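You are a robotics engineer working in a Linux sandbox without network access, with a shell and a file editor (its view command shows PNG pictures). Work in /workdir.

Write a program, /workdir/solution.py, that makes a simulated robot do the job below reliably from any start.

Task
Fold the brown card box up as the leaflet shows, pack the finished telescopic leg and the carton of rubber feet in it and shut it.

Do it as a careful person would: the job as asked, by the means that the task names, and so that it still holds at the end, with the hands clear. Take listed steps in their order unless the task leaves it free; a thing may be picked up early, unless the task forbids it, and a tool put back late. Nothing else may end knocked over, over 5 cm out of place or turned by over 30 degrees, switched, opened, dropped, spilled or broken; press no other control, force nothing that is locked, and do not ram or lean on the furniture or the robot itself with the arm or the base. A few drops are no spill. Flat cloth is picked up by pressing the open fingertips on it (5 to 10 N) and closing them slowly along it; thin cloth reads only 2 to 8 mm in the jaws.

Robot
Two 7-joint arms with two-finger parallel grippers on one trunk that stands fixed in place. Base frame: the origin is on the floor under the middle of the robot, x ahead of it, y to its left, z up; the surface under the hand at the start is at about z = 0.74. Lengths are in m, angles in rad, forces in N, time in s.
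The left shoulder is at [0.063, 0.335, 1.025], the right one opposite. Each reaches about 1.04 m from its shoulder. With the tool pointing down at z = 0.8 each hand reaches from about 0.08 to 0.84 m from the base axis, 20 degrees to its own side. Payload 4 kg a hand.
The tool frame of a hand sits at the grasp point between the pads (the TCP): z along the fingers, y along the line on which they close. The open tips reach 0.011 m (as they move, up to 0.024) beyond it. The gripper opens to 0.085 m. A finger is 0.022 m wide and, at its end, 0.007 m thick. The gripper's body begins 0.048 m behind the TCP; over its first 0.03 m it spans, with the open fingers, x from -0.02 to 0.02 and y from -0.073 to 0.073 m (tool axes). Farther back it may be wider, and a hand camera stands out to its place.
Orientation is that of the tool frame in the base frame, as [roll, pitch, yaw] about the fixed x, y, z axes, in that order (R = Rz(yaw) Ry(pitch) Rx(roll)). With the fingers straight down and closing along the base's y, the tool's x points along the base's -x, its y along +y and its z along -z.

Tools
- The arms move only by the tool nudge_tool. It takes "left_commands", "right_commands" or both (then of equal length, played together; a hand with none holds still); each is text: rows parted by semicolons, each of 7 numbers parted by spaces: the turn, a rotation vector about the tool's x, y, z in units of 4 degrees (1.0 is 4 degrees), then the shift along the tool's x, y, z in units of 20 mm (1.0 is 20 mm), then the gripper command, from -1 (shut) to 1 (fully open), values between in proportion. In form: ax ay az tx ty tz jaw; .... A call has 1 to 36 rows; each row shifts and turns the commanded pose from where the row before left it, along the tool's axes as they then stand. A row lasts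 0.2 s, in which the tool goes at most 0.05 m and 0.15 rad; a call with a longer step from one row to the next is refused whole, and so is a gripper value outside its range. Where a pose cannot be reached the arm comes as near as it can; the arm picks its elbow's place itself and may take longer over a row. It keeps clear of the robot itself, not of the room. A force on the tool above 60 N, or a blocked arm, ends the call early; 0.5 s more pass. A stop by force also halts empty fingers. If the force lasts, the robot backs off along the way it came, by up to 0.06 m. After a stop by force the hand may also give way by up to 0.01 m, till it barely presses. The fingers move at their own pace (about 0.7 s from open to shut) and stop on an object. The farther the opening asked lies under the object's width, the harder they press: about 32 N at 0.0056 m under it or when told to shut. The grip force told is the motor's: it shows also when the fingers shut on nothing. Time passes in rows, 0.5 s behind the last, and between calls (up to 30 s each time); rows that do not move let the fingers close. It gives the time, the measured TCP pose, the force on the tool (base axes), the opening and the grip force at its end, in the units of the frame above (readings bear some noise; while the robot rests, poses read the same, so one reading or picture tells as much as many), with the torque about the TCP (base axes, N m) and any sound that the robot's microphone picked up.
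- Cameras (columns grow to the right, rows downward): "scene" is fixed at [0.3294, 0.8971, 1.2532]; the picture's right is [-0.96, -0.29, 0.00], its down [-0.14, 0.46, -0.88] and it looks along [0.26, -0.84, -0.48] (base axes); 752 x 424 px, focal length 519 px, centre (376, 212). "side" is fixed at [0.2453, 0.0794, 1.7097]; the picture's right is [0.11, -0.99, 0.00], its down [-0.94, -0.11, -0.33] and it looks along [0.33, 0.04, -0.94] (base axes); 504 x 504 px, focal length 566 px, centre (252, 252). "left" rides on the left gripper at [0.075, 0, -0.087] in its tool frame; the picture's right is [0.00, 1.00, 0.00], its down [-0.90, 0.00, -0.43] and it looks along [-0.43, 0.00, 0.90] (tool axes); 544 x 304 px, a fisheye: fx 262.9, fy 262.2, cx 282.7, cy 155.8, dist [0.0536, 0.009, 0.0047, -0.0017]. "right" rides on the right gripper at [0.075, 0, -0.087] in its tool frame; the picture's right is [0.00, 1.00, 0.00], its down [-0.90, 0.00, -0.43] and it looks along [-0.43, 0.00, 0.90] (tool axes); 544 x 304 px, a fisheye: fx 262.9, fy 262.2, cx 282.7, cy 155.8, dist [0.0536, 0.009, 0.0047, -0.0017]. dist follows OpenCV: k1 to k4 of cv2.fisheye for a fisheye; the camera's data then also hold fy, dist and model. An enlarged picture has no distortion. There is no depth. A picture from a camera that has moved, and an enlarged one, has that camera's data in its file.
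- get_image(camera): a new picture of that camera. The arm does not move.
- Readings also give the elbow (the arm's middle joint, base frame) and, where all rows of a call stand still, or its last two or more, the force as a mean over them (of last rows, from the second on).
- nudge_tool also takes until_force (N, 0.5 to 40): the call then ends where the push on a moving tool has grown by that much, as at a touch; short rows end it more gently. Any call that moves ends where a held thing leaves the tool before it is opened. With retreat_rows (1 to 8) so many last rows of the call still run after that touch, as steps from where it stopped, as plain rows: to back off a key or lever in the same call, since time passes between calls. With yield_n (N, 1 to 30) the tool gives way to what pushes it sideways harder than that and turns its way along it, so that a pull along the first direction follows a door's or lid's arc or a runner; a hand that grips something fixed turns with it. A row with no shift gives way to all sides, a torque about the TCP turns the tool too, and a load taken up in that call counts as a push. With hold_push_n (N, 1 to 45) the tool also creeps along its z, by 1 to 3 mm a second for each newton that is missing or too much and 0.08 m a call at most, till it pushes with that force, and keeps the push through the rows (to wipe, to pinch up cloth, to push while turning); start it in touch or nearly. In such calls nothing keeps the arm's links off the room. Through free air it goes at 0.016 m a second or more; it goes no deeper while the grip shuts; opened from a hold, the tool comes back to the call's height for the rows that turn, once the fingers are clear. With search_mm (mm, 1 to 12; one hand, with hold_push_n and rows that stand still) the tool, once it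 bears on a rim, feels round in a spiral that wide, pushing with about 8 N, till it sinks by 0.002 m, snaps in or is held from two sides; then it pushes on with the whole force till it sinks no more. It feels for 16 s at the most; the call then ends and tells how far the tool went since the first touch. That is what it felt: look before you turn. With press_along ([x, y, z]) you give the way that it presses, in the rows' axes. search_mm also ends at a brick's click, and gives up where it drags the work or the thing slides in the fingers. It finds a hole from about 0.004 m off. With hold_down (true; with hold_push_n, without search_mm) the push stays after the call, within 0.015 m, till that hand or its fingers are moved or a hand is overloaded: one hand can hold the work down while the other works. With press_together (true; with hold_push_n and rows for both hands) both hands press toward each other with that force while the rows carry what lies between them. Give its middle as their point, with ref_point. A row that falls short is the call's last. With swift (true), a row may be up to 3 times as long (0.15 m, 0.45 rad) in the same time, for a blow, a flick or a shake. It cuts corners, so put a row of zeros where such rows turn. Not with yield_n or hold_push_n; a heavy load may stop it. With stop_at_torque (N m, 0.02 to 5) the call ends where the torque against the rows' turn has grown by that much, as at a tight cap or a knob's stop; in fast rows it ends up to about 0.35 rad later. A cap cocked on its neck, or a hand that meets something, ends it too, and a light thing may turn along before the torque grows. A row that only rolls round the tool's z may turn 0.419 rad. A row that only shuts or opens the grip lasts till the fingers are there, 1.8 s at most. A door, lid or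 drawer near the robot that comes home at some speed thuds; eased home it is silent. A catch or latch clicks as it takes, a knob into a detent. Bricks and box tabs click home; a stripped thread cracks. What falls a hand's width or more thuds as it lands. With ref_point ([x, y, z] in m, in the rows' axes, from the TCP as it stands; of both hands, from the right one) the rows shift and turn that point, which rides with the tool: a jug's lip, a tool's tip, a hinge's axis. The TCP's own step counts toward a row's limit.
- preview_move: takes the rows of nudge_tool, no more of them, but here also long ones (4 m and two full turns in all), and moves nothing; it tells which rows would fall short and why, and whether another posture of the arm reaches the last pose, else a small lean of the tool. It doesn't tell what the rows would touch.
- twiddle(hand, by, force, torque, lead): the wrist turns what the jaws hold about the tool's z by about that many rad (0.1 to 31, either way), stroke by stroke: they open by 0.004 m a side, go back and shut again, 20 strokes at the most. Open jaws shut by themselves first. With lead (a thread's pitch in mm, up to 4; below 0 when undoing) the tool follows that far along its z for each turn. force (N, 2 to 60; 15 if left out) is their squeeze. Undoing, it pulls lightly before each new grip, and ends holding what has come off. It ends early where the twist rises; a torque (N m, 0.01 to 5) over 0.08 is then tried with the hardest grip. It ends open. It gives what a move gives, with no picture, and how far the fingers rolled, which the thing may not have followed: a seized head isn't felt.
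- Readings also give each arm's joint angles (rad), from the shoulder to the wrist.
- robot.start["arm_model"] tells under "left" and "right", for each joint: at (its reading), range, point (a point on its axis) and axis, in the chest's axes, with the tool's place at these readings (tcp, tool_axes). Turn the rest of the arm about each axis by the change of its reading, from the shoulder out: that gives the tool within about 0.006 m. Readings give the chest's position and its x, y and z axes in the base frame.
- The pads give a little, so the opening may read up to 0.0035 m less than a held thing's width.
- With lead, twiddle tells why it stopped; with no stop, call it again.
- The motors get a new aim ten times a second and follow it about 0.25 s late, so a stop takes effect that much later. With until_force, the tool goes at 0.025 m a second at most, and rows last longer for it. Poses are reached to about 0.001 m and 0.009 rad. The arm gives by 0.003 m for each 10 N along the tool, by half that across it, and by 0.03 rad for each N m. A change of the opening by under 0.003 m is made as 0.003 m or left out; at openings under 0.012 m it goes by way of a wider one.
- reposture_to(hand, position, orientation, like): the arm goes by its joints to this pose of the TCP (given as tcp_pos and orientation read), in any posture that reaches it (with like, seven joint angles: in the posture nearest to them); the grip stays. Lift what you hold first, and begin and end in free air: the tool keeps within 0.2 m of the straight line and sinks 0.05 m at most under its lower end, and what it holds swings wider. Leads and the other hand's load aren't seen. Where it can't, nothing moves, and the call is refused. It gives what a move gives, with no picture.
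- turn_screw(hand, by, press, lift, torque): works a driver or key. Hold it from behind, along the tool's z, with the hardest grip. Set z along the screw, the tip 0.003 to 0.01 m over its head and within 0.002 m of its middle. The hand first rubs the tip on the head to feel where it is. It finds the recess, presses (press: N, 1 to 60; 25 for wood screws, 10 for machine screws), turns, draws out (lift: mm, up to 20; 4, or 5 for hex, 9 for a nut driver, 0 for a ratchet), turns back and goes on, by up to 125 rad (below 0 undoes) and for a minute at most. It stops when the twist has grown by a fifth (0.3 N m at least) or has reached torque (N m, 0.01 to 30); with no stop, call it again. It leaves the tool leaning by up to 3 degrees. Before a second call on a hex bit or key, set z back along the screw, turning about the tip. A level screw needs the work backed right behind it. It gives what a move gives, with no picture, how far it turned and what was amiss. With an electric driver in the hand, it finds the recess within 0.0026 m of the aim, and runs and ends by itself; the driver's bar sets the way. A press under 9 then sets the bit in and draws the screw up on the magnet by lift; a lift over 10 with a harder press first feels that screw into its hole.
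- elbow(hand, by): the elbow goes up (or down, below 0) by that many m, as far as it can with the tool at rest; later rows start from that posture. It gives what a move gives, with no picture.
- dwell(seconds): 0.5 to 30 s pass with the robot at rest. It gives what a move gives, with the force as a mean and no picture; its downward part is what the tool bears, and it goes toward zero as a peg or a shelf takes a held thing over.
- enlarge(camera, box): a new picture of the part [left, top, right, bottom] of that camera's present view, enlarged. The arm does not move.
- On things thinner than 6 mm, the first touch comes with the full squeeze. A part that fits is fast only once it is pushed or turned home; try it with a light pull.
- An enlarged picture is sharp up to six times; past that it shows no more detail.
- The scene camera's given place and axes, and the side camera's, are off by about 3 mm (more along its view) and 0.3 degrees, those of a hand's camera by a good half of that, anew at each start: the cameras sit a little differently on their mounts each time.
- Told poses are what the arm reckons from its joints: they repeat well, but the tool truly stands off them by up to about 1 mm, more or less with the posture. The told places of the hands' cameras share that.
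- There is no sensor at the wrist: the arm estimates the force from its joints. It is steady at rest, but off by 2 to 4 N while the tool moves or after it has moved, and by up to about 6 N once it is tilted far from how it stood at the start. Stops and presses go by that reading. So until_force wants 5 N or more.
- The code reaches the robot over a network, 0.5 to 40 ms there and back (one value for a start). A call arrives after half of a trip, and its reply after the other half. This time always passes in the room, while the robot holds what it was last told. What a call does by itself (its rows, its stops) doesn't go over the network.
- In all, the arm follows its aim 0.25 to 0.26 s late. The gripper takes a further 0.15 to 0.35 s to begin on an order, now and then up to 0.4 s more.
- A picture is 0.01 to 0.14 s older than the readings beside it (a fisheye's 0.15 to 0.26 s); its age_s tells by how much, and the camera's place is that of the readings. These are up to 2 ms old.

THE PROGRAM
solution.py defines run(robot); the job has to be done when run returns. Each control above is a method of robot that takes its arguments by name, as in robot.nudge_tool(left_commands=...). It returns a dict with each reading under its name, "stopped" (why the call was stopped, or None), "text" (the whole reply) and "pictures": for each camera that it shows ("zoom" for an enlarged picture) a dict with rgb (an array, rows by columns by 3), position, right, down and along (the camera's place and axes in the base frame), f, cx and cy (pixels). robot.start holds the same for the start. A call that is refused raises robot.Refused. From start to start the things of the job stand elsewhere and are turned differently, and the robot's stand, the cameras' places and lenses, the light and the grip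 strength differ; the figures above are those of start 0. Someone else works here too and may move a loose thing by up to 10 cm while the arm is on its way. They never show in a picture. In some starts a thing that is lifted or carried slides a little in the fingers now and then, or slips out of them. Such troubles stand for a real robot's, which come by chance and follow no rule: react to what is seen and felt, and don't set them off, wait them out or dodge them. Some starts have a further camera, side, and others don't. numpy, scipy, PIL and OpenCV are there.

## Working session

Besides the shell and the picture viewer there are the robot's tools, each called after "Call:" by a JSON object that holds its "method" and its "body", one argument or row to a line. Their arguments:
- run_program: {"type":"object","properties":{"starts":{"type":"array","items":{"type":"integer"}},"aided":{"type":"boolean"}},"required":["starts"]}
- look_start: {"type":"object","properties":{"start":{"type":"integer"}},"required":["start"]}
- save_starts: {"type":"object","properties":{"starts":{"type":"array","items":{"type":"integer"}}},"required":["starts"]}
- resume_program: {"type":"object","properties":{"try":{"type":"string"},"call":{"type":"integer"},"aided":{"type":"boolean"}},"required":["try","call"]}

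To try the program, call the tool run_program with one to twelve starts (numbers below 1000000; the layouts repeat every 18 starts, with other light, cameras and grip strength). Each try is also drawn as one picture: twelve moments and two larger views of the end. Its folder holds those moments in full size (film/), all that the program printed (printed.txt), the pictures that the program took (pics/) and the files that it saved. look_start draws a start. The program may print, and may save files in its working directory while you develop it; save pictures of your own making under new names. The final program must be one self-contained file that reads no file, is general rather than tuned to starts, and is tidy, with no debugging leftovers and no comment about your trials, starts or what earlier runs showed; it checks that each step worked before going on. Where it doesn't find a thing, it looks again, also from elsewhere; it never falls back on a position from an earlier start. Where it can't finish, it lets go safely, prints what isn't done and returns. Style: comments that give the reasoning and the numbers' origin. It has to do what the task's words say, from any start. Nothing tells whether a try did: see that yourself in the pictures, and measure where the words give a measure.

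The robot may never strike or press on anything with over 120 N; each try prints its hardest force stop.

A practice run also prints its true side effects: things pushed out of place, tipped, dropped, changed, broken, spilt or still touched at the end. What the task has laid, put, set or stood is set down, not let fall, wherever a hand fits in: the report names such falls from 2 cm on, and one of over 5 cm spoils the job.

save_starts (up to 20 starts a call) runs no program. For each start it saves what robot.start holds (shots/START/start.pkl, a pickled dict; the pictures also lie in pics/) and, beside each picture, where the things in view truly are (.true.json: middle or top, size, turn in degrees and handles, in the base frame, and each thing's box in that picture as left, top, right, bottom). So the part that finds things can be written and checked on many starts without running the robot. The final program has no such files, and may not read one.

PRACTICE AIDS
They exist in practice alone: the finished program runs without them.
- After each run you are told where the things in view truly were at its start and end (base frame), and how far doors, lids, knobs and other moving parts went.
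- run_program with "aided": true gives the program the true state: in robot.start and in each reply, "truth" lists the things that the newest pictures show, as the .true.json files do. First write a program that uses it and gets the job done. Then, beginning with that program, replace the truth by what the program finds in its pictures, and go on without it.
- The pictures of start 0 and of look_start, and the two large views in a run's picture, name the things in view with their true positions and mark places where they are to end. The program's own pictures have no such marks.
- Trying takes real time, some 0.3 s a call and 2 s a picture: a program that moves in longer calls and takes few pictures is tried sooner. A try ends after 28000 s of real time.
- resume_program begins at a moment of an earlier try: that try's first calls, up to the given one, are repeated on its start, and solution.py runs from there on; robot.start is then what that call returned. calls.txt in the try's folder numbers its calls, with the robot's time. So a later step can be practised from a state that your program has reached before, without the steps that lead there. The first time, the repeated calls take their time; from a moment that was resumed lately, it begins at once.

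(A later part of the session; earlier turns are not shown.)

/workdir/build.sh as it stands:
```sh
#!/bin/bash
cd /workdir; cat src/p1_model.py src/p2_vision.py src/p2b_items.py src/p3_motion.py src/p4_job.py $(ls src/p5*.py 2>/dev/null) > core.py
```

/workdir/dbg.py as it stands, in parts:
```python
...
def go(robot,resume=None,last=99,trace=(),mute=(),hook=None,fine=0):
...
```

```bash
cd /workdir; cat src/p2_vision.py; cat logs.sh
```

```text
# --------------------------------------------------------------------------------------------
# Seeing. The card is told from the table by its colour, and the box's model is fitted to the
# outline in several pictures at once.
# --------------------------------------------------------------------------------------------

CARD_TINT = 0.21      # (R - B) / (R + B) of the card, less that of the table beside it
DARK = 55             # grey level under which colour is mostly noise (grippers, leg, print)
SHARP = 0.2           # step in the log of the light at an edge; plain card shows under 0.1
MOUNT_ERROR = {'left': (0.2, 2.0), 'right': (0.2, 2.0), 'scene': (0.35, 4.0), 'side': (0.35, 4.0)}
POSTURE_ERROR = (0.06, 0.4)     # what is left after calibration: degrees, mm


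class View:
    """One picture, with its camera and the part that the arms hide."""

    def __init__(self, name, picture, mount, spheres):
        self.name, self.camera, self.mount = name, picture, mount
        self.position = 1000 * vec(*picture['position'])
        self.axes = np.array([picture['right'], picture['down'], picture['along']], float)
        self.rgb = cv2.GaussianBlur(np.asarray(picture['rgb'], np.float32), (0, 0), 0.7)
        red, blue = self.rgb[..., 0], self.rgb[..., 2]
        self.tint = (red - blue) / (red + blue + 10)
        self.grey, self.light = self.rgb.mean(axis=2), np.log(self.rgb + 10)
        hidden = np.zeros(self.grey.shape, np.uint8)
        for centre, radius in spheres:
            if (centre - self.position) @ self.axes[2] > radius / 2:
                size = picture['f'] * 1.1 * np.arcsin(min(1, radius / self.range(centre)))
                cv2.circle(hidden, tuple(int(q) for q in self.project(centre)), int(size), 1, -1)
        self.clear = hidden == 0
        self.brown = self.known = self.vote = None

    def range(self, points):
        return np.linalg.norm(points - self.position, axis=-1)

    def project(self, points, mount=None):
        """Pixel indices of points; `mount` is the camera's error: a turn and a shift."""
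        mount, c = self.mount if mount is None else mount, self.camera
        p = (points - self.position) @ self.axes.T
        p = p + np.cross(np.radians(mount[:3]), p) + mount[3:]
        off = np.hypot(p[..., 0], p[..., 1]).clip(1e-9)
        if c.get('model') == 'fisheye':
            angle = np.arctan2(off, p[..., 2]).clip(0, 1.7)
            reach = angle * np.polyval([*c['dist'][::-1], 1], angle ** 2)
        else:
            reach = np.tan(np.arctan2(off, p[..., 2]).clip(0, 1.4))
        return (p[..., :2] * (reach / off)[..., None] * (c['f'], c.get('fy') or c['f'])
                + (c['cx'] - 0.5, c['cy'] - 0.5))

    def read(self, image, pixels):
        """The image's values at these pixels; 0 outside the picture."""
        flat = pixels.reshape(-1, 2).astype(np.float32)
        width = 1024    # cv2.remap takes maps of under 32768 rows only
        grid = np.resize(flat, (-(-len(flat) // width) or 1, width, 2))
        values = cv2.remap(image.astype(np.float32), grid, None, cv2.INTER_LINEAR)
        depth = image.shape[2:]
        return values.reshape(-1, *depth)[:len(flat)].reshape(pixels.shape[:-1] + depth)

    def table_tint(self):
        """The table is the least brown of the large surfaces within the arms' reach."""
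        x, y = np.meshgrid(np.arange(300, 750, 8), np.arange(-400, 600, 8))
        pixels = self.project(np.stack([x, y, np.full(x.shape, TABLE)], axis=-1))
        tints = self.read(self.tint, pixels)[self.read(self.clear & (self.grey > 70), pixels) > 0.9]
        if len(tints) < 100:
            tints = self.tint[self.grey > 70]
        return float(np.median(tints[tints < np.percentile(tints, 10) + CARD_TINT / 2]))

    def balance(self, table_tint):
        """Scales the colour so that the table reads 0 and the card 1."""
        self.brown = (self.tint - table_tint) / CARD_TINT
        dark = cv2.dilate((self.grey < DARK).astype(np.uint8), np.ones((3, 3), np.uint8)) > 0
        self.known = self.clear & ~dark
        self.vote = np.clip(4 * (self.brown - 0.5), -1, 1) * self.known

    def silhouette(self, pixels):
        """Draws the box from the pixels of its rim: both faces and the cut edges between."""
        mask = np.zeros(self.grey.shape, np.uint8)
        under, over = np.round(pixels * 8).astype(np.int32)
        shapes = [face[outline] for outline in SAMPLES.outlines for face in (under, over)]
        shapes += [np.vstack([under[edge], over[edge][::-1]]) for edge in SAMPLES.edges]
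        for shape in shapes:
            cv2.fillPoly(mask, [shape], 1, shift=3)
        return mask

    def outline(self, rim):
        """Those rim points that lie on the box's outline: face, index and outward normal."""
        pixels = self.project(rim)
        mask = self.silhouette(pixels)
        index = SAMPLES.between_corners
        along = unit((pixels[:, index + 1] - pixels[:, index - 1]).mean(axis=0))
        normal = np.concatenate([along[:, ::-1] * (1, -1), along[:, ::-1] * (-1, 1)])
        index = np.tile(index, 2)
        face = (((pixels[1, index] - pixels[0, index]) * normal).sum(axis=1) > 0).astype(int)
        here = pixels[face, index]
        keep = np.ones(len(index), bool)
        for step in (2.0, 4.0):
            keep &= self.read(mask, here + step * normal) < 0.5
        for step in (-2.0, 0.0, 3.0):
            keep &= self.read(self.known, here + step * normal) > 0.9
        return face[keep], index[keep], normal[keep]

    def find_edges(self, pixels, normals, reach):
        """How far along each normal the nearest step from card to table lies; nan for none."""
        steps = reach[:, None] * np.linspace(-1, 1, 41)
        line = pixels[:, None] + steps[..., None] * normals[:, None]
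        brown = self.read(self.brown, line) - 0.5
        good = (brown[:, :-1] > 0) & (brown[:, 1:] <= 0)
        good &= self.read(self.vote, line - 2.0 * normals[:, None])[:, :-1] > 0.3
        good &= self.read(self.vote, line + 2.0 * normals[:, None])[:, 1:] < -0.3
        share = brown[:, :-1] / np.where(good, brown[:, :-1] - brown[:, 1:], 1)
        places = np.where(good, steps[:, :-1] + share * np.diff(steps), np.inf)
        nearest = places[np.arange(len(places)), np.abs(places).argmin(axis=1)]
        return np.where(np.isfinite(nearest), nearest, np.nan)


def fit(box, views, loose=(), reaches=(14, 8, 5, 3, 3), calibrate=False):
    """Moves the box's model onto its outline in the views (Gauss-Newton with priors).

    The creases named in `loose` may change freely, the others by a few degrees. Returns, for
    each rim point on the outline, its panel and whether an edge was found within 2 mm of it.
    """
    cameras = sorted({view.name for view in views})
    size = len(box.state)
    start = np.concatenate([box.state] + [next(v.mount for v in views if v.name == name)
                                          for name in cameras])
    spread = [50, 50, 20] + [12 if name in loose else 0.5 if abs(box[name]) < 1 else 2
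                             for name in NAMES]
    for name in cameras:
        spread += list(np.repeat(MOUNT_ERROR[name] if calibrate else POSTURE_ERROR, 3))
    prior = 1 / np.square(spread)
    guess, tiny = start.copy(), 0.05
    for reach in reaches:
        rim, nudged = box.rim(), []
        for k in range(size):
            box.state[k] += tiny
            nudged.append(box.rim())
            box.state[k] -= tiny
        nudged = np.array(nudged)
        normal_matrix, pull, panels, hits = np.diag(prior), prior * (start - guess), [], []
        for view in views:
            at = size + 6 * cameras.index(view.name)
            mount = guess[at:at + 6]
            seen = copy.copy(view)
            seen.mount = mount
            face, index, normals = seen.outline(rim)
            if len(index) == 0:
                continue
            points = rim[face, index]
            pixels, scale = seen.project(points), view.camera['f'] / view.range(points)
            miss = view.find_edges(pixels, normals, np.maximum(reach * scale, 3.0))
            slopes = np.zeros((len(index), len(guess)))
            slopes[:, :size] = ((seen.project(nudged[:, face, index]) - pixels) * normals).sum(2).T
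            for k in range(6):
                moved = view.project(points, mount + tiny * np.eye(6)[k])
                slopes[:, at + k] = ((moved - pixels) * normals).sum(axis=1)
            slopes /= tiny
            # Neighbouring points share their errors, so each counts as 1 px and 1 mm of noise.
            noise = np.hypot(1.0, scale)
            found, miss = np.isfinite(miss), np.nan_to_num(miss)
            weight = found / (noise ** 2 + (miss * 3 / reach * 1.5) ** 2)
            normal_matrix += slopes.T @ (slopes * weight[:, None])
            pull += slopes.T @ (weight * miss)
            panels.append(SAMPLES.rim_panel[index])
            hits.append(found & (np.abs(miss) < np.maximum(2 * scale, 1.5)))
        guess += np.linalg.solve(normal_matrix, pull)
        box.state[:] = guess[:size]
    if calibrate:
        for view in views:
            at = size + 6 * cameras.index(view.name)
            view.mount[:] = guess[at:at + 6]
    return np.concatenate(panels or [[]]), np.concatenate(hits or [[]])


def sound(hits, share=0.6):
    """Whether a fit found its edges: a wrong pose finds under half of them."""
    return len(hits) >= 40 and hits.mean() >= share


def agreement(box, views):
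    """Card seen inside the model's outline less table seen there, as an area in mm^2."""
    rim = box.rim()
    return sum(float(view.vote[view.silhouette(view.project(rim)) > 0].sum())
               * (view.range(box.origin) / view.camera['f']) ** 2 for view in views)


def search(box, views, centre, span, yaws):
    """The box's best pose on a grid round `centre`, refined from the likeliest few."""
    flat = box.at(0, 0, 0)
    points = flat.place(SAMPLES.face, SAMPLES.face_panel)
    steps = np.arange(-span, span + 1, 16)
    shifts = np.array([(centre[0] + dx, centre[1] + dy, 0) for dx in steps for dy in steps])
    poses = []
    for yaw in yaws:
        placed = shifts[:, None] + points @ turn(Z, yaw).T
        score = sum(view.read(view.vote, view.project(placed)).sum(axis=1) for view in views)
        poses.append((score.max(), *shifts[score.argmax(), :2], yaw))
    tried = []
    for _, *pose in sorted(poses, reverse=True):
        if len(tried) < 4 and all(abs(wrap(pose[2] - other.yaw)) > 25 for _, other in tried):
            other = box.at(*pose)
            _, hits = fit(other, views, reaches=(25, 20, 14, 8, 4))
            tried.append((hits.sum() - 0.5 * len(hits), other))
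    return max(tried, key=lambda result: result[0])[1]


def pick(box, views, options):
    """Sets the creases to the option that fits best; the present angles win a near tie."""
    def score(option):
        for name, angle in option.items():
            box[name] = angle
        return agreement(box, views)

    expected = {name: box[name] for option in options for name in option}
    scores = [score(expected) + 400] + [score({**expected, **option}) for option in options]
    score({**expected, **[expected, *options][int(np.argmax(scores))]})


def gauge(box, views, crease, panel, angles):
    """For each angle of a crease, how sharply the upper edge of a panel shows there.

    That edge mostly lies against card, so it is no part of the outline. But the two faces of a
    fold are lit differently and the flutes are dark, which gives a step in the log of the light.
    """
    box = copy.deepcopy(box)
    index = SAMPLES.between_corners
    index = index[SAMPLES.rim_panel[index] == NAMES.index(panel)]
    heights = box.rim()[:, index, 2].mean(axis=0) - TABLE
    index = index[heights > 0.9 * heights.max()]
    contrasts = []
    for angle in angles:
        box[crease] = angle
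        rim, steps = box.rim().mean(axis=0), []
        for view in views:
            pixels = view.project(rim)
            normal = unit(pixels[index + 1] - pixels[index - 1])[:, ::-1] * (1, -1)
            reach = 1.5 + CARD / 2 * view.camera['f'] / view.range(rim[index])
            line = pixels[index] + np.linspace(-1, 1, 7)[:, None, None] * reach[:, None] * normal
            seen = view.read(view.clear, line).min(axis=0) > 0.9
            steps.append(np.ptp(view.read(view.light, line), axis=0).max(axis=1)[seen])
        contrasts.append(max((np.median(s) for s in steps if len(s) >= len(index) / 3), default=0))
    return np.array(contrasts)


def table_grid(xs, ys):
    return np.stack([*np.meshgrid(xs, ys, indexing='ij'), np.full((len(xs), len(ys)), TABLE)], -1)


def leaflet_foot(views):
    """The leaflet's foot as a line x = a + b * y, given as (b, a); None if it is not seen.

    The foot is a straight step from grey to white that lies in the table's plane, so all views
    agree on it. Paper is a third brighter than the table, or more.
    """
    xs, ys, lag = np.arange(560, 1000, 2.0), np.arange(60, 361, 10.0), 4
    steps, seen = np.zeros((2, len(xs), len(ys)))
    for view in views:
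        pixels = view.project(table_grid(xs, ys))
        light = np.log(view.read(view.rgb[..., 0], pixels) + 1)
        plain = view.read(view.vote, pixels) < -0.3
        both = np.roll(plain, -lag, axis=0) & np.roll(plain, lag, axis=0)
        both[:lag] = both[-lag:] = False
        steps += both * np.clip((np.roll(light, -lag, 0) - np.roll(light, lag, 0)) / 0.3, -1, 1)
        seen += both
    lines = []
    for skew in np.tan(np.radians(np.arange(-24, 25, 2))):
        rows = np.arange(len(xs))[:, None] + np.round(skew * (ys - ys.mean()) / 2).astype(int)
        inside, columns = (rows >= 0) & (rows < len(xs)), np.arange(len(ys))
        total, count = ((sums[rows.clip(0, len(xs) - 1), columns] * inside).sum(axis=1)
                        for sums in (steps, seen))
        lines += [(score, skew, x - skew * ys.mean())
                  for score, x in zip(total / np.maximum(count, 30), xs)]
    lines = np.array(lines)
    best = lines[:, 0].max()
    return lines[lines[:, 0] > 0.95 * best, 1:].mean(axis=0) if best > 0.4 else None


def board_side(box, views):
    """The greatest y of the board: wood to the right of the blank where no view sees table."""
    xs, ys = np.arange(150, 750, 3.0), np.arange(-400, box.origin[1], 3.0)
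    wood, bare = np.zeros((2, len(xs), len(ys)), bool)
    for view in views:
        pixels = view.project(table_grid(xs, ys))
        blank = cv2.dilate(view.silhouette(view.project(box.rim())), np.ones((7, 7), np.uint8))
        wood |= view.read((view.vote > 0.5) & (blank == 0), pixels) > 0.5
        bare |= view.read((view.vote < -0.5) & (view.grey < 235), pixels) > 0.9
    patches = cv2.morphologyEx((wood & ~bare).astype(np.uint8), cv2.MORPH_OPEN, np.ones((4, 4)))
    _, _, stats, _ = cv2.connectedComponentsWithStats(patches)
    # Anything of 30 x 30 mm or more counts; the leg may cut the board's patch in two.
    ends = [ys[left + width - 1] for left, _, width, _, area in stats[1:] if area > 100]
    return float(max(ends)) if ends else None


class Eyes:
    """Takes pictures, and keeps each camera's mounting error and colour cast."""

    def __init__(self, robot, arms):
        self.robot, self.arms = robot, arms
        self.fixed = [name for name in ('scene', 'side') if name in robot.start['pictures']]
        self.mounts = {name: np.zeros(6) for name in MOUNT_ERROR}
        self.tints = {}

    def view(self, name, picture):
        view = View(name, picture, self.mounts[name], self.arms.spheres(name))
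        if name not in self.tints:
            self.tints[name] = view.table_tint()
        view.balance(self.tints[name])
        return view

    def look(self, *names):
        self.arms.settle()
        return [self.view(name, self.robot.get_image(camera=name)['pictures'][name])
                for name in names]
#!/bin/bash
# logs of the newest N run folders, filtered by an optional regex
for d in $(ls -dt /workdir/runs/* | head -${1:-1} | sort); do echo "#### $(basename $d)"; cat $d/log.txt | grep -v 'joints allow' | grep -E "${2:-.}" | cut -c1-${3:-170}; done
```

```bash
cd /workdir; ./build.sh; cat > solution.py <<'E'
import sys; sys.path.insert(0,'/workdir')
import dbg
def run(robot): dbg.go(robot,mute=('ear','side','wing','top','inner'))
E
python -c "import core"; nproc; free -g
```

```text
2
               total        used        free      shared  buff/cache   available
Mem:               3           0           3           0           0           3
Swap:              0           0           0
```

Call:
{"method": "run_program", "body": {
  "starts": [19,2,8,17,15,11],
  "aided": true
}}

```text
start 19: the program ran to its end; ended at 852 s after 519 calls; force stops 0; side effects: none; picture: runs/061_start19/film.png
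truly, at the start (base frame, m): brown card box middle [0.38, 0.163, 0.741], turned -61.0 degrees; finished telescopic leg middle [0.449, -0.098, 0.76], turned 22.0 degrees; brown card box inside top [0.381, 0.164, 0.743], turned -61.0 degrees; carton of rubber feet middle [0.469, -0.157, 0.76], turned 22.0 degrees; brown card box lid middle [0.538, 0.252, 0.741], turned to -0.0 degrees (shut 90.0, open 0.0); brown card box left lid wing middle [0.486, 0.351, 0.741], turned to 0.0 degrees (shut 90.0, open 0.0); brown card box lid flap middle [0.611, 0.293, 0.741], turned to 0.0 degrees (shut 90.0, open 0.0); brown card box back wall middle [0.461, 0.209, 0.741], turned to -0.0 degrees (shut 90.0, open 0.0); order board middle [0.467, -0.126, 0.752], turned -68.0 degrees; brown card box left back ear middle [0.401, 0.316, 0.741], turned to 0.0 degrees (shut 90.0, open 0.0); brown card box right lid wing middle [0.595, 0.156, 0.741], turned to 0.0 degrees (shut 90.0, open 0.0); brown card box right back ear middle [0.521, 0.101, 0.741], turned to 0.0 degrees (shut 90.0, open 0.0); brown card box right front ear middle [0.359, 0.011, 0.741], turned to -0.0 degrees (shut 90.0, open 0.0); brown card box right side middle [0.44, 0.056, 0.741], turned to -0.0 degrees (shut 90.0, open 0.0); brown card box left side middle [0.32, 0.271, 0.741], turned to 0.0 degrees (shut 90.0, open 0.0); brown card box front wall middle [0.299, 0.118, 0.741], turned to -0.0 degrees (shut 90.0, open 0.0)
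truly, at the end (base frame, m): brown card box middle [0.43, 0.188, 0.741], turned -50.0 degrees; finished telescopic leg middle [0.458, 0.211, 0.754], turned -50.0 degrees; brown card box inside top [0.432, 0.19, 0.743], turned -50.0 degrees; carton of rubber feet middle [0.421, 0.18, 0.754], turned -50.0 degrees; brown card box left back ear middle [0.436, 0.281, 0.768], turned to 89.5 degrees (shut 90.0, open 0.0); brown card box right lid wing middle [0.493, 0.12, 0.776], turned to 88.0 degrees (shut 90.0, open 0.0); brown card box right side middle [0.493, 0.115, 0.768], turned to 89.7 degrees (shut 90.0, open 0.0); brown card box back wall middle [0.482, 0.232, 0.768], turned to 87.5 degrees (shut 90.0, open 0.0); brown card box left lid wing middle [0.374, 0.262, 0.776], turned to 88.0 degrees (shut 90.0, open 0.0); brown card box wall top middle [0.382, 0.148, 0.795], turned to 89.1 degrees (shut 90.0, open 0.0); brown card box left side middle [0.368, 0.262, 0.768], turned to 89.7 degrees (shut 90.0, open 0.0); brown card box lid middle [0.436, 0.193, 0.796], turned to 91.4 degrees (shut 90.0, open 0.0); brown card box lid flap middle [0.388, 0.153, 0.775], turned to 88.2 degrees (shut 90.0, open 0.0); brown card box front wall middle [0.379, 0.145, 0.768], turned to 89.5 degrees (shut 90.0, open 0.0); order board middle [0.467, -0.126, 0.752], turned -68.0 degrees; brown card box right back ear middle [0.522, 0.178, 0.768], turned to 89.5 degrees (shut 90.0, open 0.0)
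truly, parts that move: brown card box lid turns from 90 (shut) to 0 (open) degrees: -0 at the start, -0.4 to 91.4 on the way, 91.4 at the end; brown card box left lid wing turns from 90 (shut) to 0 (open) degrees: 0 at the start, -0.1 to 150.3 on the way, 88 at the end; brown card box lid flap turns from 90 (shut) to 0 (open) degrees: 0 at the start, 0 to 107.2 on the way, 88.2 at the end; brown card box back wall turns from 90 (shut) to 0 (open) degrees: -0 at the start, -0.9 to 90.5 on the way, 87.5 at the end; brown card box left back ear turns from 90 (shut) to 0 (open) degrees: 0 at the start, -43.5 to 147.9 on the way, 89.5 at the end; brown card box right lid wing turns from 90 (shut) to 0 (open) degrees: 0 at the start, 0 to 148.1 on the way, 88 at the end; brown card box right back ear turns from 90 (shut) to 0 (open) degrees: 0 at the start, -27.9 to 150 on the way, 89.5 at the end; brown card box right front ear turns from 90 (shut) to 0 (open) degrees: -0 at the start, -27.9 to 150.4 on the way, 89.6 at the end

start 2: the program ran to its end; ended at 882 s after 541 calls; force stops 0; side effects: none; picture: runs/061_start2/film.png
truly, at the start (base frame, m): brown card box middle [0.564, 0.173, 0.741], turned -9.0 degrees; finished telescopic leg middle [0.588, -0.169, 0.76], turned -26.0 degrees; brown card box inside top [0.565, 0.174, 0.743], turned -9.0 degrees; carton of rubber feet middle [0.557, -0.223, 0.76], turned -26.0 degrees; brown card box left back ear middle [0.458, 0.284, 0.741], turned to 0.0 degrees (shut 90.0, open 0.0); order board middle [0.579, -0.2, 0.752], turned -116.0 degrees; brown card box left side middle [0.443, 0.192, 0.741], turned to -0.0 degrees (shut 90.0, open 0.0); brown card box back wall middle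 [0.579, 0.265, 0.741], turned to -0.0 degrees (shut 90.0, open 0.0); brown card box left lid wing middle [0.483, 0.372, 0.741], turned to 0.0 degrees (shut 90.0, open 0.0); brown card box lid middle [0.593, 0.352, 0.741], turned to -0.0 degrees (shut 90.0, open 0.0); brown card box left front ear middle [0.428, 0.101, 0.741], turned to -0.0 degrees (shut 90.0, open 0.0); brown card box front wall middle [0.55, 0.081, 0.741], turned to -0.0 degrees (shut 90.0, open 0.0); brown card box wall top middle [0.545, 0.051, 0.741], turned to -0.0 degrees (shut 90.0, open 0.0); brown card box inner wall middle [0.54, 0.022, 0.741], turned to 0.0 degrees (shut 90.0, open 0.0); brown card box right back ear middle [0.701, 0.245, 0.741], turned to 0.0 degrees (shut 90.0, open 0.0); brown card box lid flap middle [0.606, 0.434, 0.741], turned to 0.0 degrees (shut 90.0, open 0.0)
truly, at the end (base frame, m): brown card box middle [0.427, 0.189, 0.741], turned -50.0 degrees; finished telescopic leg middle [0.456, 0.215, 0.754], turned -50.0 degrees; brown card box inside top [0.429, 0.19, 0.743], turned -50.0 degrees; carton of rubber feet middle [0.42, 0.184, 0.754], turned -50.0 degrees; brown card box left back ear middle [0.433, 0.281, 0.768], turned to 89.5 degrees (shut 90.0, open 0.0); brown card box right lid wing middle [0.49, 0.12, 0.776], turned to 88.0 degrees (shut 90.0, open 0.0); brown card box right side middle [0.49, 0.115, 0.768], turned to 89.8 degrees (shut 90.0, open 0.0); brown card box back wall middle [0.479, 0.233, 0.768], turned to 87.5 degrees (shut 90.0, open 0.0); brown card box left lid wing middle [0.371, 0.262, 0.776], turned to 88.7 degrees (shut 90.0, open 0.0); brown card box wall top middle [0.379, 0.148, 0.795], turned to 87.9 degrees (shut 90.0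, open 0.0); brown card box left side middle [0.365, 0.263, 0.768], turned to 90.0 degrees (shut 90.0, open 0.0); brown card box lid middle [0.433, 0.194, 0.796], turned to 91.0 degrees (shut 90.0, open 0.0); brown card box lid flap middle [0.385, 0.153, 0.776], turned to 88.5 degrees (shut 90.0, open 0.0); brown card box front wall middle [0.376, 0.146, 0.768], turned to 89.5 degrees (shut 90.0, open 0.0); brown card box inner wall middle [0.382, 0.15, 0.769], turned to 91.3 degrees (shut 90.0, open 0.0); brown card box right back ear middle [0.519, 0.178, 0.768], turned to 89.5 degrees (shut 90.0, open 0.0)
truly, parts that move: brown card box left back ear turns from 90 (shut) to 0 (open) degrees: 0 at the start, -35.3 to 150.6 on the way, 89.5 at the end; brown card box left side turns from 90 (shut) to 0 (open) degrees: -0 at the start, -0 to 148.6 on the way, 90 at the end; brown card box back wall turns from 90 (shut) to 0 (open) degrees: -0 at the start, -1.3 to 90.5 on the way, 87.5 at the end; brown card box left lid wing turns from 90 (shut) to 0 (open) degrees: 0 at the start, -0.1 to 151.5 on the way, 88.7 at the end; brown card box lid turns from 90 (shut) to 0 (open) degrees: -0 at the start, -0.5 to 91 on the way, 91 at the end; brown card box left front ear turns from 90 (shut) to 0 (open) degrees: -0 at the start, -35.4 to 148.3 on the way, 89.6 at the end; brown card box front wall turns from 90 (shut) to 0 (open) degrees: -0 at the start, -0 to 90.7 on the way, 89.5 at the end; brown card box wall top turns from 90 (shut) to 0 (open) degrees: -0 at the start, -0.1 to 98.4 on the way, 87.9 at the end

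start 8: the program ran to its end; ended at 891 s after 537 calls; force stops 0; side effects: none; picture: runs/061_start8/film.png
truly, at the start (base frame, m): brown card box middle [0.463, 0.151, 0.741], turned -81.0 degrees; finished telescopic leg middle [0.431, -0.073, 0.76], turned 3.0 degrees; brown card box inside top [0.465, 0.151, 0.743], turned -81.0 degrees; carton of rubber feet middle [0.43, -0.136, 0.76], turned 3.0 degrees; brown card box left back ear middle [0.535, 0.287, 0.741], turned to 0.0 degrees (shut 90.0, open 0.0); brown card box left side middle [0.444, 0.273, 0.741], turned to 0.0 degrees (shut 90.0, open 0.0); order board middle [0.439, -0.105, 0.752], turned -87.0 degrees; brown card box left lid wing middle [0.628, 0.289, 0.741], turned to 0.0 degrees (shut 90.0, open 0.0); brown card box left front ear middle [0.353, 0.258, 0.741], turned to -0.0 degrees (shut 90.0, open 0.0); brown card box back wall middle [0.555, 0.165, 0.741], turned to -0.0 degrees (shut 90.0, open 0.0); brown card box right side middle [0.482, 0.029, 0.741], turned to 0.0 degrees (shut 90.0, open 0.0); brown card box lid middle [0.642, 0.179, 0.741], turned to -0.0 degrees (shut 90.0, open 0.0); brown card box right back ear middle [0.573, 0.043, 0.741], turned to 0.0 degrees (shut 90.0, open 0.0); brown card box right front ear middle [0.39, 0.015, 0.741], turned to -0.0 degrees (shut 90.0, open 0.0); brown card box front wall middle [0.371, 0.137, 0.741], turned to -0.0 degrees (shut 90.0, open 0.0); brown card box lid flap middle [0.724, 0.191, 0.741], turned to 0.0 degrees (shut 90.0, open 0.0)
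truly, at the end (base frame, m): brown card box middle [0.43, 0.189, 0.741], turned -51.0 degrees; brown card box left back ear middle [0.436, 0.281, 0.768], turned to 89.5 degrees (shut 90.0, open 0.0); brown card box right lid wing middle [0.492, 0.12, 0.776], turned to 88.0 degrees (shut 90.0, open 0.0); brown card box right side middle [0.491, 0.114, 0.768], turned to 89.4 degrees (shut 90.0, open 0.0); brown card box left lid wing middle [0.374, 0.263, 0.776], turned to 88.0 degrees (shut 90.0, open 0.0); brown card box back wall middle [0.482, 0.232, 0.768], turned to 87.5 degrees (shut 90.0, open 0.0); brown card box wall top middle [0.381, 0.149, 0.795], turned to 87.1 degrees (shut 90.0, open 0.0); brown card box left side middle [0.368, 0.264, 0.768], turned to 89.6 degrees (shut 90.0, open 0.0); brown card box lid middle [0.435, 0.194, 0.796], turned to 91.4 degrees (shut 90.0, open 0.0); order board middle [0.439, -0.105, 0.752], turned -87.0 degrees; brown card box lid flap middle [0.387, 0.154, 0.775], turned to 88.2 degrees (shut 90.0, open 0.0); brown card box front wall middle [0.378, 0.147, 0.768], turned to 89.5 degrees (shut 90.0, open 0.0); brown card box inner wall middle [0.384, 0.151, 0.769], turned to 92.1 degrees (shut 90.0, open 0.0)
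truly, parts that move: brown card box left back ear turns from 90 (shut) to 0 (open) degrees: 0 at the start, -36.2 to 149.5 on the way, 89.5 at the end; brown card box left side turns from 90 (shut) to 0 (open) degrees: 0 at the start, 0 to 148.8 on the way, 89.6 at the end; brown card box left lid wing turns from 90 (shut) to 0 (open) degrees: 0 at the start, -0.1 to 149.2 on the way, 88 at the end; brown card box left front ear turns from 90 (shut) to 0 (open) degrees: -0 at the start, -36.3 to 148.4 on the way, 89.6 at the end; brown card box back wall turns from 90 (shut) to 0 (open) degrees: -0 at the start, -1.2 to 90.6 on the way, 87.5 at the end; brown card box right side turns from 90 (shut) to 0 (open) degrees: 0 at the start, 0 to 146.8 on the way, 89.4 at the end; brown card box lid turns from 90 (shut) to 0 (open) degrees: -0 at the start, -0.5 to 91.4 on the way, 91.4 at the end; brown card box right back ear turns from 90 (shut) to 0 (open) degrees: 0 at the start, -27.9 to 149.6 on the way, 89.4 at the end

start 17: the program ran to its end; ended at 879 s after 543 calls; force stops 0; side effects: none; picture: runs/061_start17/film.png
truly, at the start (base frame, m): brown card box middle [0.527, 0.188, 0.741], turned -7.0 degrees; finished telescopic leg middle [0.462, -0.165, 0.76], turned 4.0 degrees; brown card box inside top [0.527, 0.19, 0.743], turned -7.0 degrees; carton of rubber feet middle [0.462, -0.227, 0.76], turned 4.0 degrees; order board middle [0.47, -0.196, 0.752], turned -86.0 degrees; brown card box back wall middle [0.538, 0.281, 0.741], turned to -0.0 degrees (shut 90.0, open 0.0); brown card box left side middle [0.405, 0.203, 0.741], turned to -0.0 degrees (shut 90.0, open 0.0); brown card box left back ear middle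 [0.416, 0.295, 0.741], turned to 0.0 degrees (shut 90.0, open 0.0); brown card box front wall middle [0.516, 0.096, 0.741], turned to -0.0 degrees (shut 90.0, open 0.0); brown card box lid middle [0.549, 0.368, 0.741], turned to -0.0 degrees (shut 90.0, open 0.0); brown card box left front ear middle [0.394, 0.111, 0.741], turned to -0.0 degrees (shut 90.0, open 0.0); brown card box wall top middle [0.512, 0.066, 0.741], turned to -0.0 degrees (shut 90.0, open 0.0); brown card box right side middle [0.649, 0.174, 0.741], turned to -0.0 degrees (shut 90.0, open 0.0); brown card box left lid wing middle [0.438, 0.385, 0.741], turned to 0.0 degrees (shut 90.0, open 0.0); brown card box right back ear middle [0.66, 0.265, 0.741], turned to 0.0 degrees (shut 90.0, open 0.0); brown card box inner wall middle [0.508, 0.037, 0.741], turned to 0.0 degrees (shut 90.0, open 0.0)
truly, at the end (base frame, m): brown card box middle [0.429, 0.19, 0.741], turned -50.0 degrees; finished telescopic leg middle [0.457, 0.215, 0.754], turned -50.0 degrees; brown card box inside top [0.43, 0.191, 0.743], turned -50.0 degrees; carton of rubber feet middle [0.422, 0.184, 0.754], turned -50.0 degrees; brown card box left back ear middle [0.434, 0.282, 0.768], turned to 89.5 degrees (shut 90.0, open 0.0); brown card box right lid wing middle [0.491, 0.122, 0.776], turned to 88.0 degrees (shut 90.0, open 0.0); brown card box right side middle [0.491, 0.116, 0.768], turned to 89.8 degrees (shut 90.0, open 0.0); brown card box back wall middle [0.48, 0.234, 0.768], turned to 87.5 degrees (shut 90.0, open 0.0); brown card box left lid wing middle [0.372, 0.264, 0.776], turned to 88.1 degrees (shut 90.0, open 0.0); brown card box wall top middle [0.38, 0.149, 0.795], turned to 86.0 degrees (shut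 90.0, open 0.0); brown card box left side middle [0.367, 0.264, 0.768], turned to 90.1 degrees (shut 90.0, open 0.0); brown card box lid middle [0.434, 0.195, 0.796], turned to 91.2 degrees (shut 90.0, open 0.0); brown card box lid flap middle [0.386, 0.155, 0.775], turned to 88.3 degrees (shut 90.0, open 0.0); brown card box front wall middle [0.377, 0.147, 0.768], turned to 89.5 degrees (shut 90.0, open 0.0); brown card box inner wall middle [0.383, 0.152, 0.769], turned to 93.2 degrees (shut 90.0, open 0.0); brown card box right back ear middle [0.52, 0.179, 0.768], turned to 89.5 degrees (shut 90.0, open 0.0)
truly, parts that move: brown card box back wall turns from 90 (shut) to 0 (open) degrees: -0 at the start, -0.9 to 90.5 on the way, 87.5 at the end; brown card box left side turns from 90 (shut) to 0 (open) degrees: -0 at the start, -0 to 150 on the way, 90.1 at the end; brown card box left back ear turns from 90 (shut) to 0 (open) degrees: 0 at the start, -40.9 to 150.2 on the way, 89.5 at the end; brown card box front wall turns from 90 (shut) to 0 (open) degrees: -0 at the start, -0 to 90.6 on the way, 89.5 at the end; brown card box lid turns from 90 (shut) to 0 (open) degrees: -0 at the start, -0.5 to 91.2 on the way, 91.2 at the end; brown card box left front ear turns from 90 (shut) to 0 (open) degrees: -0 at the start, -41 to 148.1 on the way, 89.6 at the end; brown card box wall top turns from 90 (shut) to 0 (open) degrees: -0 at the start, -0.1 to 98.4 on the way, 86 at the end; brown card box right side turns from 90 (shut) to 0 (open) degrees: -0 at the start, -0 to 146.8 on the way, 89.8 at the end

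start 15: the program ran to its end; ended at 873 s after 537 calls; force stops 0; side effects: none; picture: runs/061_start15/film.png
truly, at the start (base frame, m): brown card box middle [0.409, 0.184, 0.741], turned -3.0 degrees; finished telescopic leg middle [0.492, -0.14, 0.76], turned -87.0 degrees; brown card box inside top [0.41, 0.185, 0.743], turned -3.0 degrees; carton of rubber feet middle [0.43, -0.139, 0.76], turned -87.0 degrees; order board middle [0.461, -0.148, 0.752], turned -177.0 degrees; brown card box back wall middle [0.415, 0.277, 0.741], turned to -0.0 degrees (shut 90.0, open 0.0); brown card box right back ear middle [0.538, 0.269, 0.741], turned to 0.0 degrees (shut 90.0, open 0.0); brown card box lid middle [0.42, 0.365, 0.741], turned to -0.0 degrees (shut 90.0, open 0.0); brown card box right lid wing middle [0.532, 0.361, 0.741], turned to 0.0 degrees (shut 90.0, open 0.0); brown card box right side middle [0.532, 0.176, 0.741], turned to -0.0 degrees (shut 90.0, open 0.0); brown card box lid flap middle [0.425, 0.448, 0.741], turned to 0.0 degrees (shut 90.0, open 0.0); brown card box left back ear middle [0.292, 0.284, 0.741], turned to 0.0 degrees (shut 90.0, open 0.0); brown card box left lid wing middle [0.309, 0.374, 0.741], turned to 0.0 degrees (shut 90.0, open 0.0); brown card box inner wall middle [0.4, 0.031, 0.741], turned to 0.0 degrees (shut 90.0, open 0.0); brown card box left side middle [0.287, 0.191, 0.741], turned to -0.0 degrees (shut 90.0, open 0.0); brown card box front wall middle [0.404, 0.091, 0.741], turned to -0.0 degrees (shut 90.0, open 0.0)
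truly, at the end (base frame, m): brown card box middle [0.429, 0.19, 0.741], turned -50.0 degrees; finished telescopic leg middle [0.458, 0.217, 0.754], turned -50.0 degrees; brown card box inside top [0.43, 0.192, 0.743], turned -50.0 degrees; carton of rubber feet middle [0.421, 0.183, 0.754], turned -50.0 degrees; brown card box left back ear middle [0.434, 0.283, 0.768], turned to 89.5 degrees (shut 90.0, open 0.0); brown card box right lid wing middle [0.492, 0.122, 0.777], turned to 88.0 degrees (shut 90.0, open 0.0); brown card box right side middle [0.491, 0.116, 0.768], turned to 89.5 degrees (shut 90.0, open 0.0); brown card box back wall middle [0.481, 0.234, 0.768], turned to 87.5 degrees (shut 90.0, open 0.0); brown card box left lid wing middle [0.372, 0.264, 0.777], turned to 88.1 degrees (shut 90.0, open 0.0); brown card box wall top middle [0.381, 0.149, 0.795], turned to 85.8 degrees (shut 90.0, open 0.0); brown card box left side middle [0.367, 0.264, 0.768], turned to 90.0 degrees (shut 90.0, open 0.0); brown card box lid middle [0.435, 0.195, 0.796], turned to 90.9 degrees (shut 90.0, open 0.0); brown card box lid flap middle [0.387, 0.155, 0.776], turned to 88.6 degrees (shut 90.0, open 0.0); brown card box front wall middle [0.378, 0.147, 0.768], turned to 89.5 degrees (shut 90.0, open 0.0); brown card box inner wall middle [0.383, 0.152, 0.769], turned to 93.4 degrees (shut 90.0, open 0.0); brown card box right back ear middle [0.521, 0.18, 0.768], turned to 89.4 degrees (shut 90.0, open 0.0)
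truly, parts that move: brown card box back wall turns from 90 (shut) to 0 (open) degrees: -0 at the start, -1.4 to 90.5 on the way, 87.5 at the end; brown card box right back ear turns from 90 (shut) to 0 (open) degrees: 0 at the start, -26 to 149.7 on the way, 89.4 at the end; brown card box lid turns from 90 (shut) to 0 (open) degrees: -0 at the start, -0.5 to 90.9 on the way, 90.9 at the end; brown card box right lid wing turns from 90 (shut) to 0 (open) degrees: 0 at the start, 0 to 148 on the way, 88 at the end; brown card box right side turns from 90 (shut) to 0 (open) degrees: -0 at the start, -0 to 145.6 on the way, 89.5 at the end; brown card box lid flap turns from 90 (shut) to 0 (open) degrees: 0 at the start, 0 to 109.3 on the way, 88.6 at the end; brown card box left back ear turns from 90 (shut) to 0 (open) degrees: 0 at the start, -39.8 to 148.9 on the way, 89.5 at the end; brown card box left lid wing turns from 90 (shut) to 0 (open) degrees: 0 at the start, -0.1 to 149.9 on the way, 88.1 at the end

start 11: the program ran to its end; ended at 846 s after 503 calls; force stops 0; side effects: none; picture: runs/061_start11/film.png
truly, at the start (base frame, m): brown card box middle [0.515, 0.115, 0.742], turned -74.0 degrees; finished telescopic leg middle [0.445, -0.154, 0.76], turned -74.0 degrees; brown card box inside top [0.516, 0.115, 0.743], turned -74.0 degrees; carton of rubber feet middle [0.385, -0.167, 0.76], turned -73.0 degrees; order board middle [0.416, -0.169, 0.752], turned -163.0 degrees; brown card box front wall middle [0.425, 0.089, 0.742], turned to -0.0 degrees (shut 90.0, open 0.0); brown card box wall top middle [0.396, 0.081, 0.741], turned to 0.0 degrees (shut 90.0, open 0.0); brown card box left front ear middle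 [0.392, 0.208, 0.742], turned to -0.0 degrees (shut 90.0, open 0.0); brown card box inner wall middle [0.368, 0.073, 0.741], turned to 0.0 degrees (shut 90.0, open 0.0); brown card box left side middle [0.481, 0.233, 0.742], turned to -0.0 degrees (shut 90.0, open 0.0); brown card box back wall middle [0.604, 0.141, 0.742], turned to 0.0 degrees (shut 90.0, open 0.0); brown card box right front ear middle [0.46, -0.029, 0.742], turned to -0.0 degrees (shut 90.0, open 0.0); brown card box right side middle [0.549, -0.003, 0.742], turned to -0.0 degrees (shut 90.0, open 0.0); brown card box left back ear middle [0.57, 0.259, 0.741], turned to 0.0 degrees (shut 90.0, open 0.0); brown card box right back ear middle [0.638, 0.022, 0.741], turned to 0.0 degrees (shut 90.0, open 0.0); brown card box lid middle [0.689, 0.165, 0.742], turned to -0.0 degrees (shut 90.0, open 0.0)
truly, at the end (base frame, m): brown card box middle [0.429, 0.188, 0.741], turned -50.0 degrees; finished telescopic leg middle [0.458, 0.215, 0.754], turned -50.0 degrees; brown card box inside top [0.43, 0.189, 0.743], turned -50.0 degrees; carton of rubber feet middle [0.422, 0.182, 0.754], turned -51.0 degrees; brown card box left back ear middle [0.435, 0.28, 0.768], turned to 89.5 degrees (shut 90.0, open 0.0); brown card box right lid wing middle [0.491, 0.119, 0.776], turned to 88.0 degrees (shut 90.0, open 0.0); brown card box right side middle [0.49, 0.113, 0.768], turned to 89.5 degrees (shut 90.0, open 0.0); brown card box back wall middle [0.481, 0.231, 0.768], turned to 87.6 degrees (shut 90.0, open 0.0); brown card box left lid wing middle [0.373, 0.262, 0.776], turned to 88.1 degrees (shut 90.0, open 0.0); brown card box wall top middle [0.38, 0.147, 0.795], turned to 89.7 degrees (shut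 90.0, open 0.0); brown card box left side middle [0.367, 0.262, 0.768], turned to 90.0 degrees (shut 90.0, open 0.0); brown card box lid middle [0.434, 0.193, 0.795], turned to 91.8 degrees (shut 90.0, open 0.0); brown card box lid flap middle [0.386, 0.153, 0.774], turned to 87.9 degrees (shut 90.0, open 0.0); brown card box front wall middle [0.377, 0.145, 0.768], turned to 89.5 degrees (shut 90.0, open 0.0); brown card box inner wall middle [0.383, 0.15, 0.768], turned to 89.5 degrees (shut 90.0, open 0.0); brown card box right back ear middle [0.521, 0.177, 0.768], turned to 89.5 degrees (shut 90.0, open 0.0)
truly, parts that move: brown card box front wall turns from 90 (shut) to 0 (open) degrees: -0 at the start, -0 to 90.7 on the way, 89.5 at the end; brown card box wall top turns from 90 (shut) to 0 (open) degrees: 0 at the start, 0 to 98.4 on the way, 89.7 at the end; brown card box left front ear turns from 90 (shut) to 0 (open) degrees: -0 at the start, -36.3 to 151.2 on the way, 89.6 at the end; brown card box inner wall turns from 90 (shut) to 0 (open) degrees: 0 at the start, 0 to 108.3 on the way, 89.5 at the end; brown card box left side turns from 90 (shut) to 0 (open) degrees: -0 at the start, -0 to 148.9 on the way, 90 at the end; brown card box back wall turns from 90 (shut) to 0 (open) degrees: 0 at the start, -0.9 to 90.5 on the way, 87.6 at the end; brown card box right front ear turns from 90 (shut) to 0 (open) degrees: -0 at the start, -27.9 to 151.6 on the way, 89.6 at the end; brown card box right side turns from 90 (shut) to 0 (open) degrees: -0 at the start, -0 to 146.8 on the way, 89.5 at the end
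```

```bash
cd /workdir; ./logs.sh 6 'PRINT|STOP|REFUSED|Error|Failed|crash|CHECK.*False|inhand|end call' 200
```

```text
#### 061_start11
  STOP 233 stopped in row 1 (right hand): the held thing left the tool; the commanded pose is now the measured one
  inhand 421 fin [-0.8  0.3 14.9] tilt 1 w 16.1
  inhand 455 car [ 0.4  0.4 12. ] tilt 3 w 63.7
== end call 503 real=609
#### 061_start15
  STOP 268 stopped in row 1 (right hand): the held thing left the tool; the commanded pose is now the measured one
  inhand 455 fin [-0.2 -0.4 14.7] tilt 1 w 16.0
  inhand 489 car [-2.9 -0.3  9.4] tilt 3 w 63.3
== end call 537 real=720
#### 061_start17
  inhand 459 fin [-1.3 -0.4 14.1] tilt 1 w 16.0
  inhand 493 car [2.2 0.1 7.3] tilt 1 w 63.2
  STOP 530 stopped in row 2 (left hand): the held thing left the tool; the commanded pose is now the measured one
== end call 543 real=640
#### 061_start19
  inhand 436 fin [ 0.8 -0.4 13.9] tilt 1 w 16.0
  inhand 470 car [-1.5  0.1  9.8] tilt 1 w 63.1
  STOP 506 stopped in row 2 (left hand): the held thing left the tool; the commanded pose is now the measured one
== end call 519 real=678
#### 061_start2
  inhand 459 fin [ 1.  -0.9 14.5] tilt 3 w 16.1
  inhand 468 fin [ 0.7  0.6 14.7] tilt 0 w 16.1
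  inhand 493 car [1.8 0.2 7.8] tilt 1 w 63.1
== end call 541 real=671
#### 061_start8
  inhand 419 fin [ 0.1 -0.5 13.1] tilt 2 w 16.0
  inhand 453 car [1.  0.2 7.2] tilt 2 w 63.6
PRINT lid shut: not yet as it should be
== end call 537 real=645
```

View /workdir/runs/061_start8/film.png

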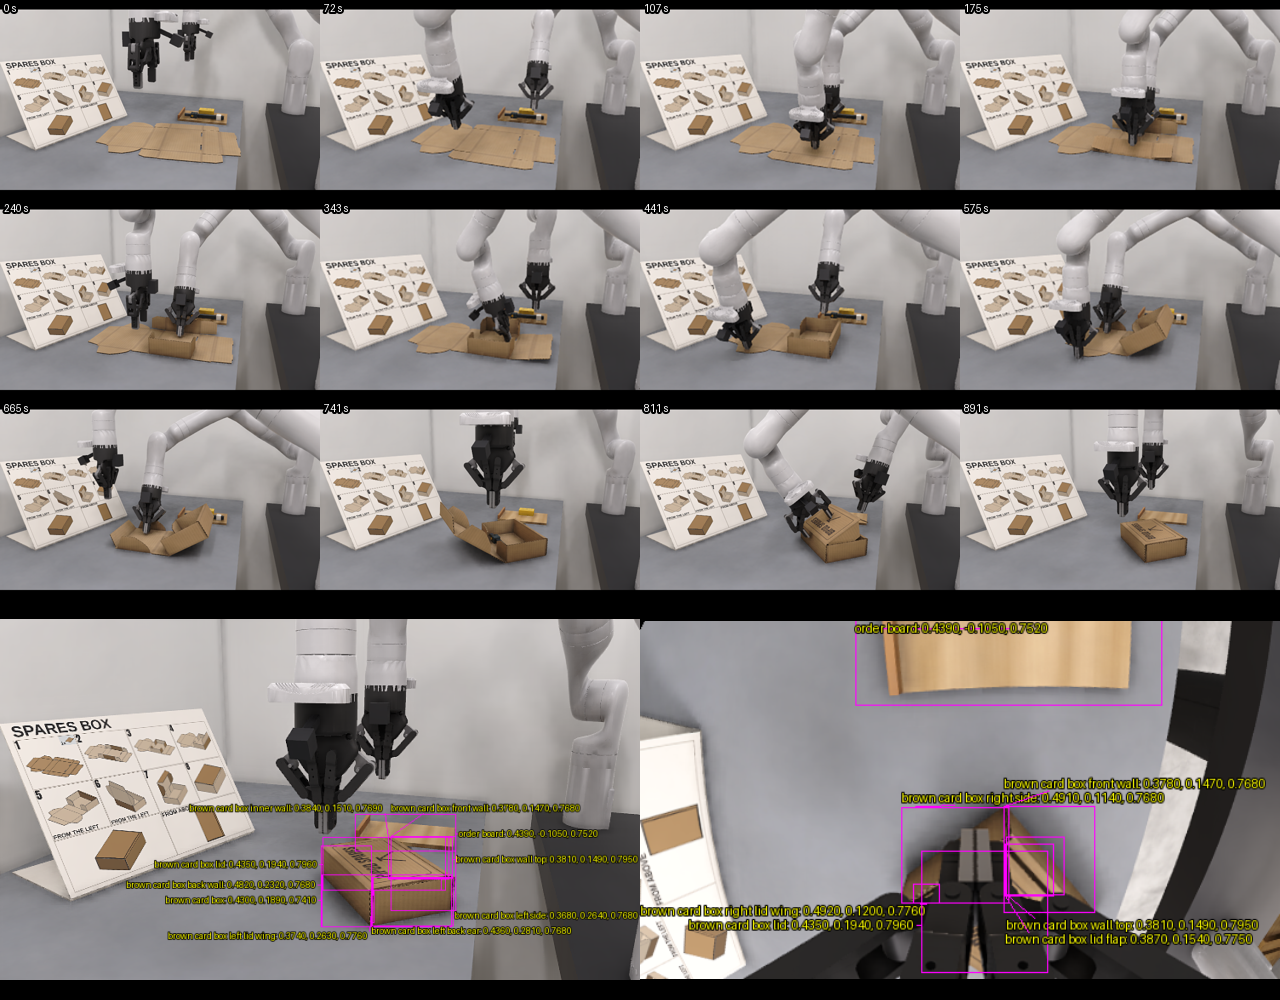

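```bash
cd /workdir; sed -n '/== step 14/,$p' runs/061_start8/log.txt | cut -c1-220; for s in 2 11 15 17 19; do echo; sed -n '/== step 14/,$p' runs/061_start$s/log.txt | grep -E 'loc|worst' | cut -c1-220; done
```

```text
== step 14 lid shut call 467 t=777 real=563
  loc 474 [429.9 192.2  40. ] err [1.6 0.5 0.1] hits 231 0.84 x1 bw 35/36
  loc 484 [429.7 190.2  40.2] err [ 0.  -1.1  0.2] hits 250 0.88 x1 f 56/55 l 58/60
  loc 501 [429.1 189.1  39.8] err [-1.2 -0.1 -0.2] hits 293 0.67 x1 bw 89/88 f 58/88 l 69/91
PRINT lid shut: not yet as it should be
  loc 508 [430.8 191.1  40.1] err [1.4 0.3 0. ] hits 151 0.85 x1 bw 95/88 l 68/91
  loc 520 [430.4 188.5  39.7] err [ 0.2 -1.1  0.3] hits 253 0.64 x6 f 30/88 l 74/91
  loc 537 [428.9 188.4  39.5] err [-0.9 -0.1  0.2] hits 302 0.80 x1 bw 87/88 f 88/88 l 90/91
  done 537 L(140 105 150)F(0 -0 -0)w0G18 R(-76 -157 151)F(0 -0 -1)w0G18  box 1 -0 1 0 bw=88 fw=90 l=91 lf=88
  worst gap 177@524 joint 17lj6@475 elbowy -198@468 j6 25@489
== end call 537 real=645

  loc 514 [431.1 192.5  40.2] err [ 2.6 -0.2  0.1] hits 223 0.84 x1 bw 35/35
  loc 524 [429.3 190.3  40.3] err [-0.3 -0.7  0.2] hits 290 0.97 x1 f 55/55 l 59/60
  loc 541 [427.2 188.4  40.2] err [-0.4 -0.5  0.1] hits 333 0.94 x1 bw 87/88 f 88/88 l 91/91
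  worst gap 183@528 joint 16lj6@515 elbowy -202@508 j6 24@529

  loc 476 [430.9 191.6  39.9] err [2.5 0.3 0.2] hits 204 0.87 x1 bw 35/36
  loc 486 [429.6 189.   39.9] err [ 0.1 -0.8  0.1] hits 262 0.83 x1 f 71/56 l 60/60
  loc 503 [428.3 187.8  39.6] err [-0.2  0.2 -0. ] hits 294 0.96 x1 bw 86/88 f 88/88 l 93/92
  worst gap 182@490 joint 17lj6@477 elbowy -221@470 j6 23@491

  loc 510 [429.6 190.6  40.2] err [ 0.9 -0.2 -0.1] hits 176 0.85 x1 bw 34/35
  loc 520 [430.  190.3  40.4] err [ 0.8 -1.3  0.1] hits 321 0.91 x1 f 53/54 l 60/61
  loc 537 [429.7 190.1  40.1] err [ 0.3 -0.7  0.1] hits 316 0.92 x1 bw 88/88 f 88/89 l 90/91
  worst gap 180@524 joint 17lj6@511 elbowy -223@504 j6 23@525

  loc 515 [430.4 191.5  40. ] err [ 0.7 -0.4  0.4] hits 202 0.96 x1 bw 36/37
  loc 525 [429.3 190.1  39.7] err [-0.9 -1.   0.2] hits 203 0.98 x1 f 54/54 l 62/62
  loc 543 [428.3 189.5  40.1] err [-0.7 -0.  -0. ] hits 295 1.00 x1 bw 87/88 f 88/88 l 92/91
  worst gap 181@529 joint 16lj6@516 elbowy -183@509 j6 26@530

  loc 491 [429.2 189.6  39.8] err [-0.   0.3  0.2] hits 153 0.93 x1 bw 34/35
  loc 501 [430.3 189.4  40.1] err [ 0.7 -1.2  0.2] hits 188 0.98 x1 f 54/54 l 60/62
  loc 519 [429.9 188.1  39.9] err [-0.6  0.  -0.3] hits 245 0.99 x1 bw 87/88 f 88/88 l 94/91
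  worst gap 181@509 joint 16lj6@492 elbowy -178@485 j6 26@506
```

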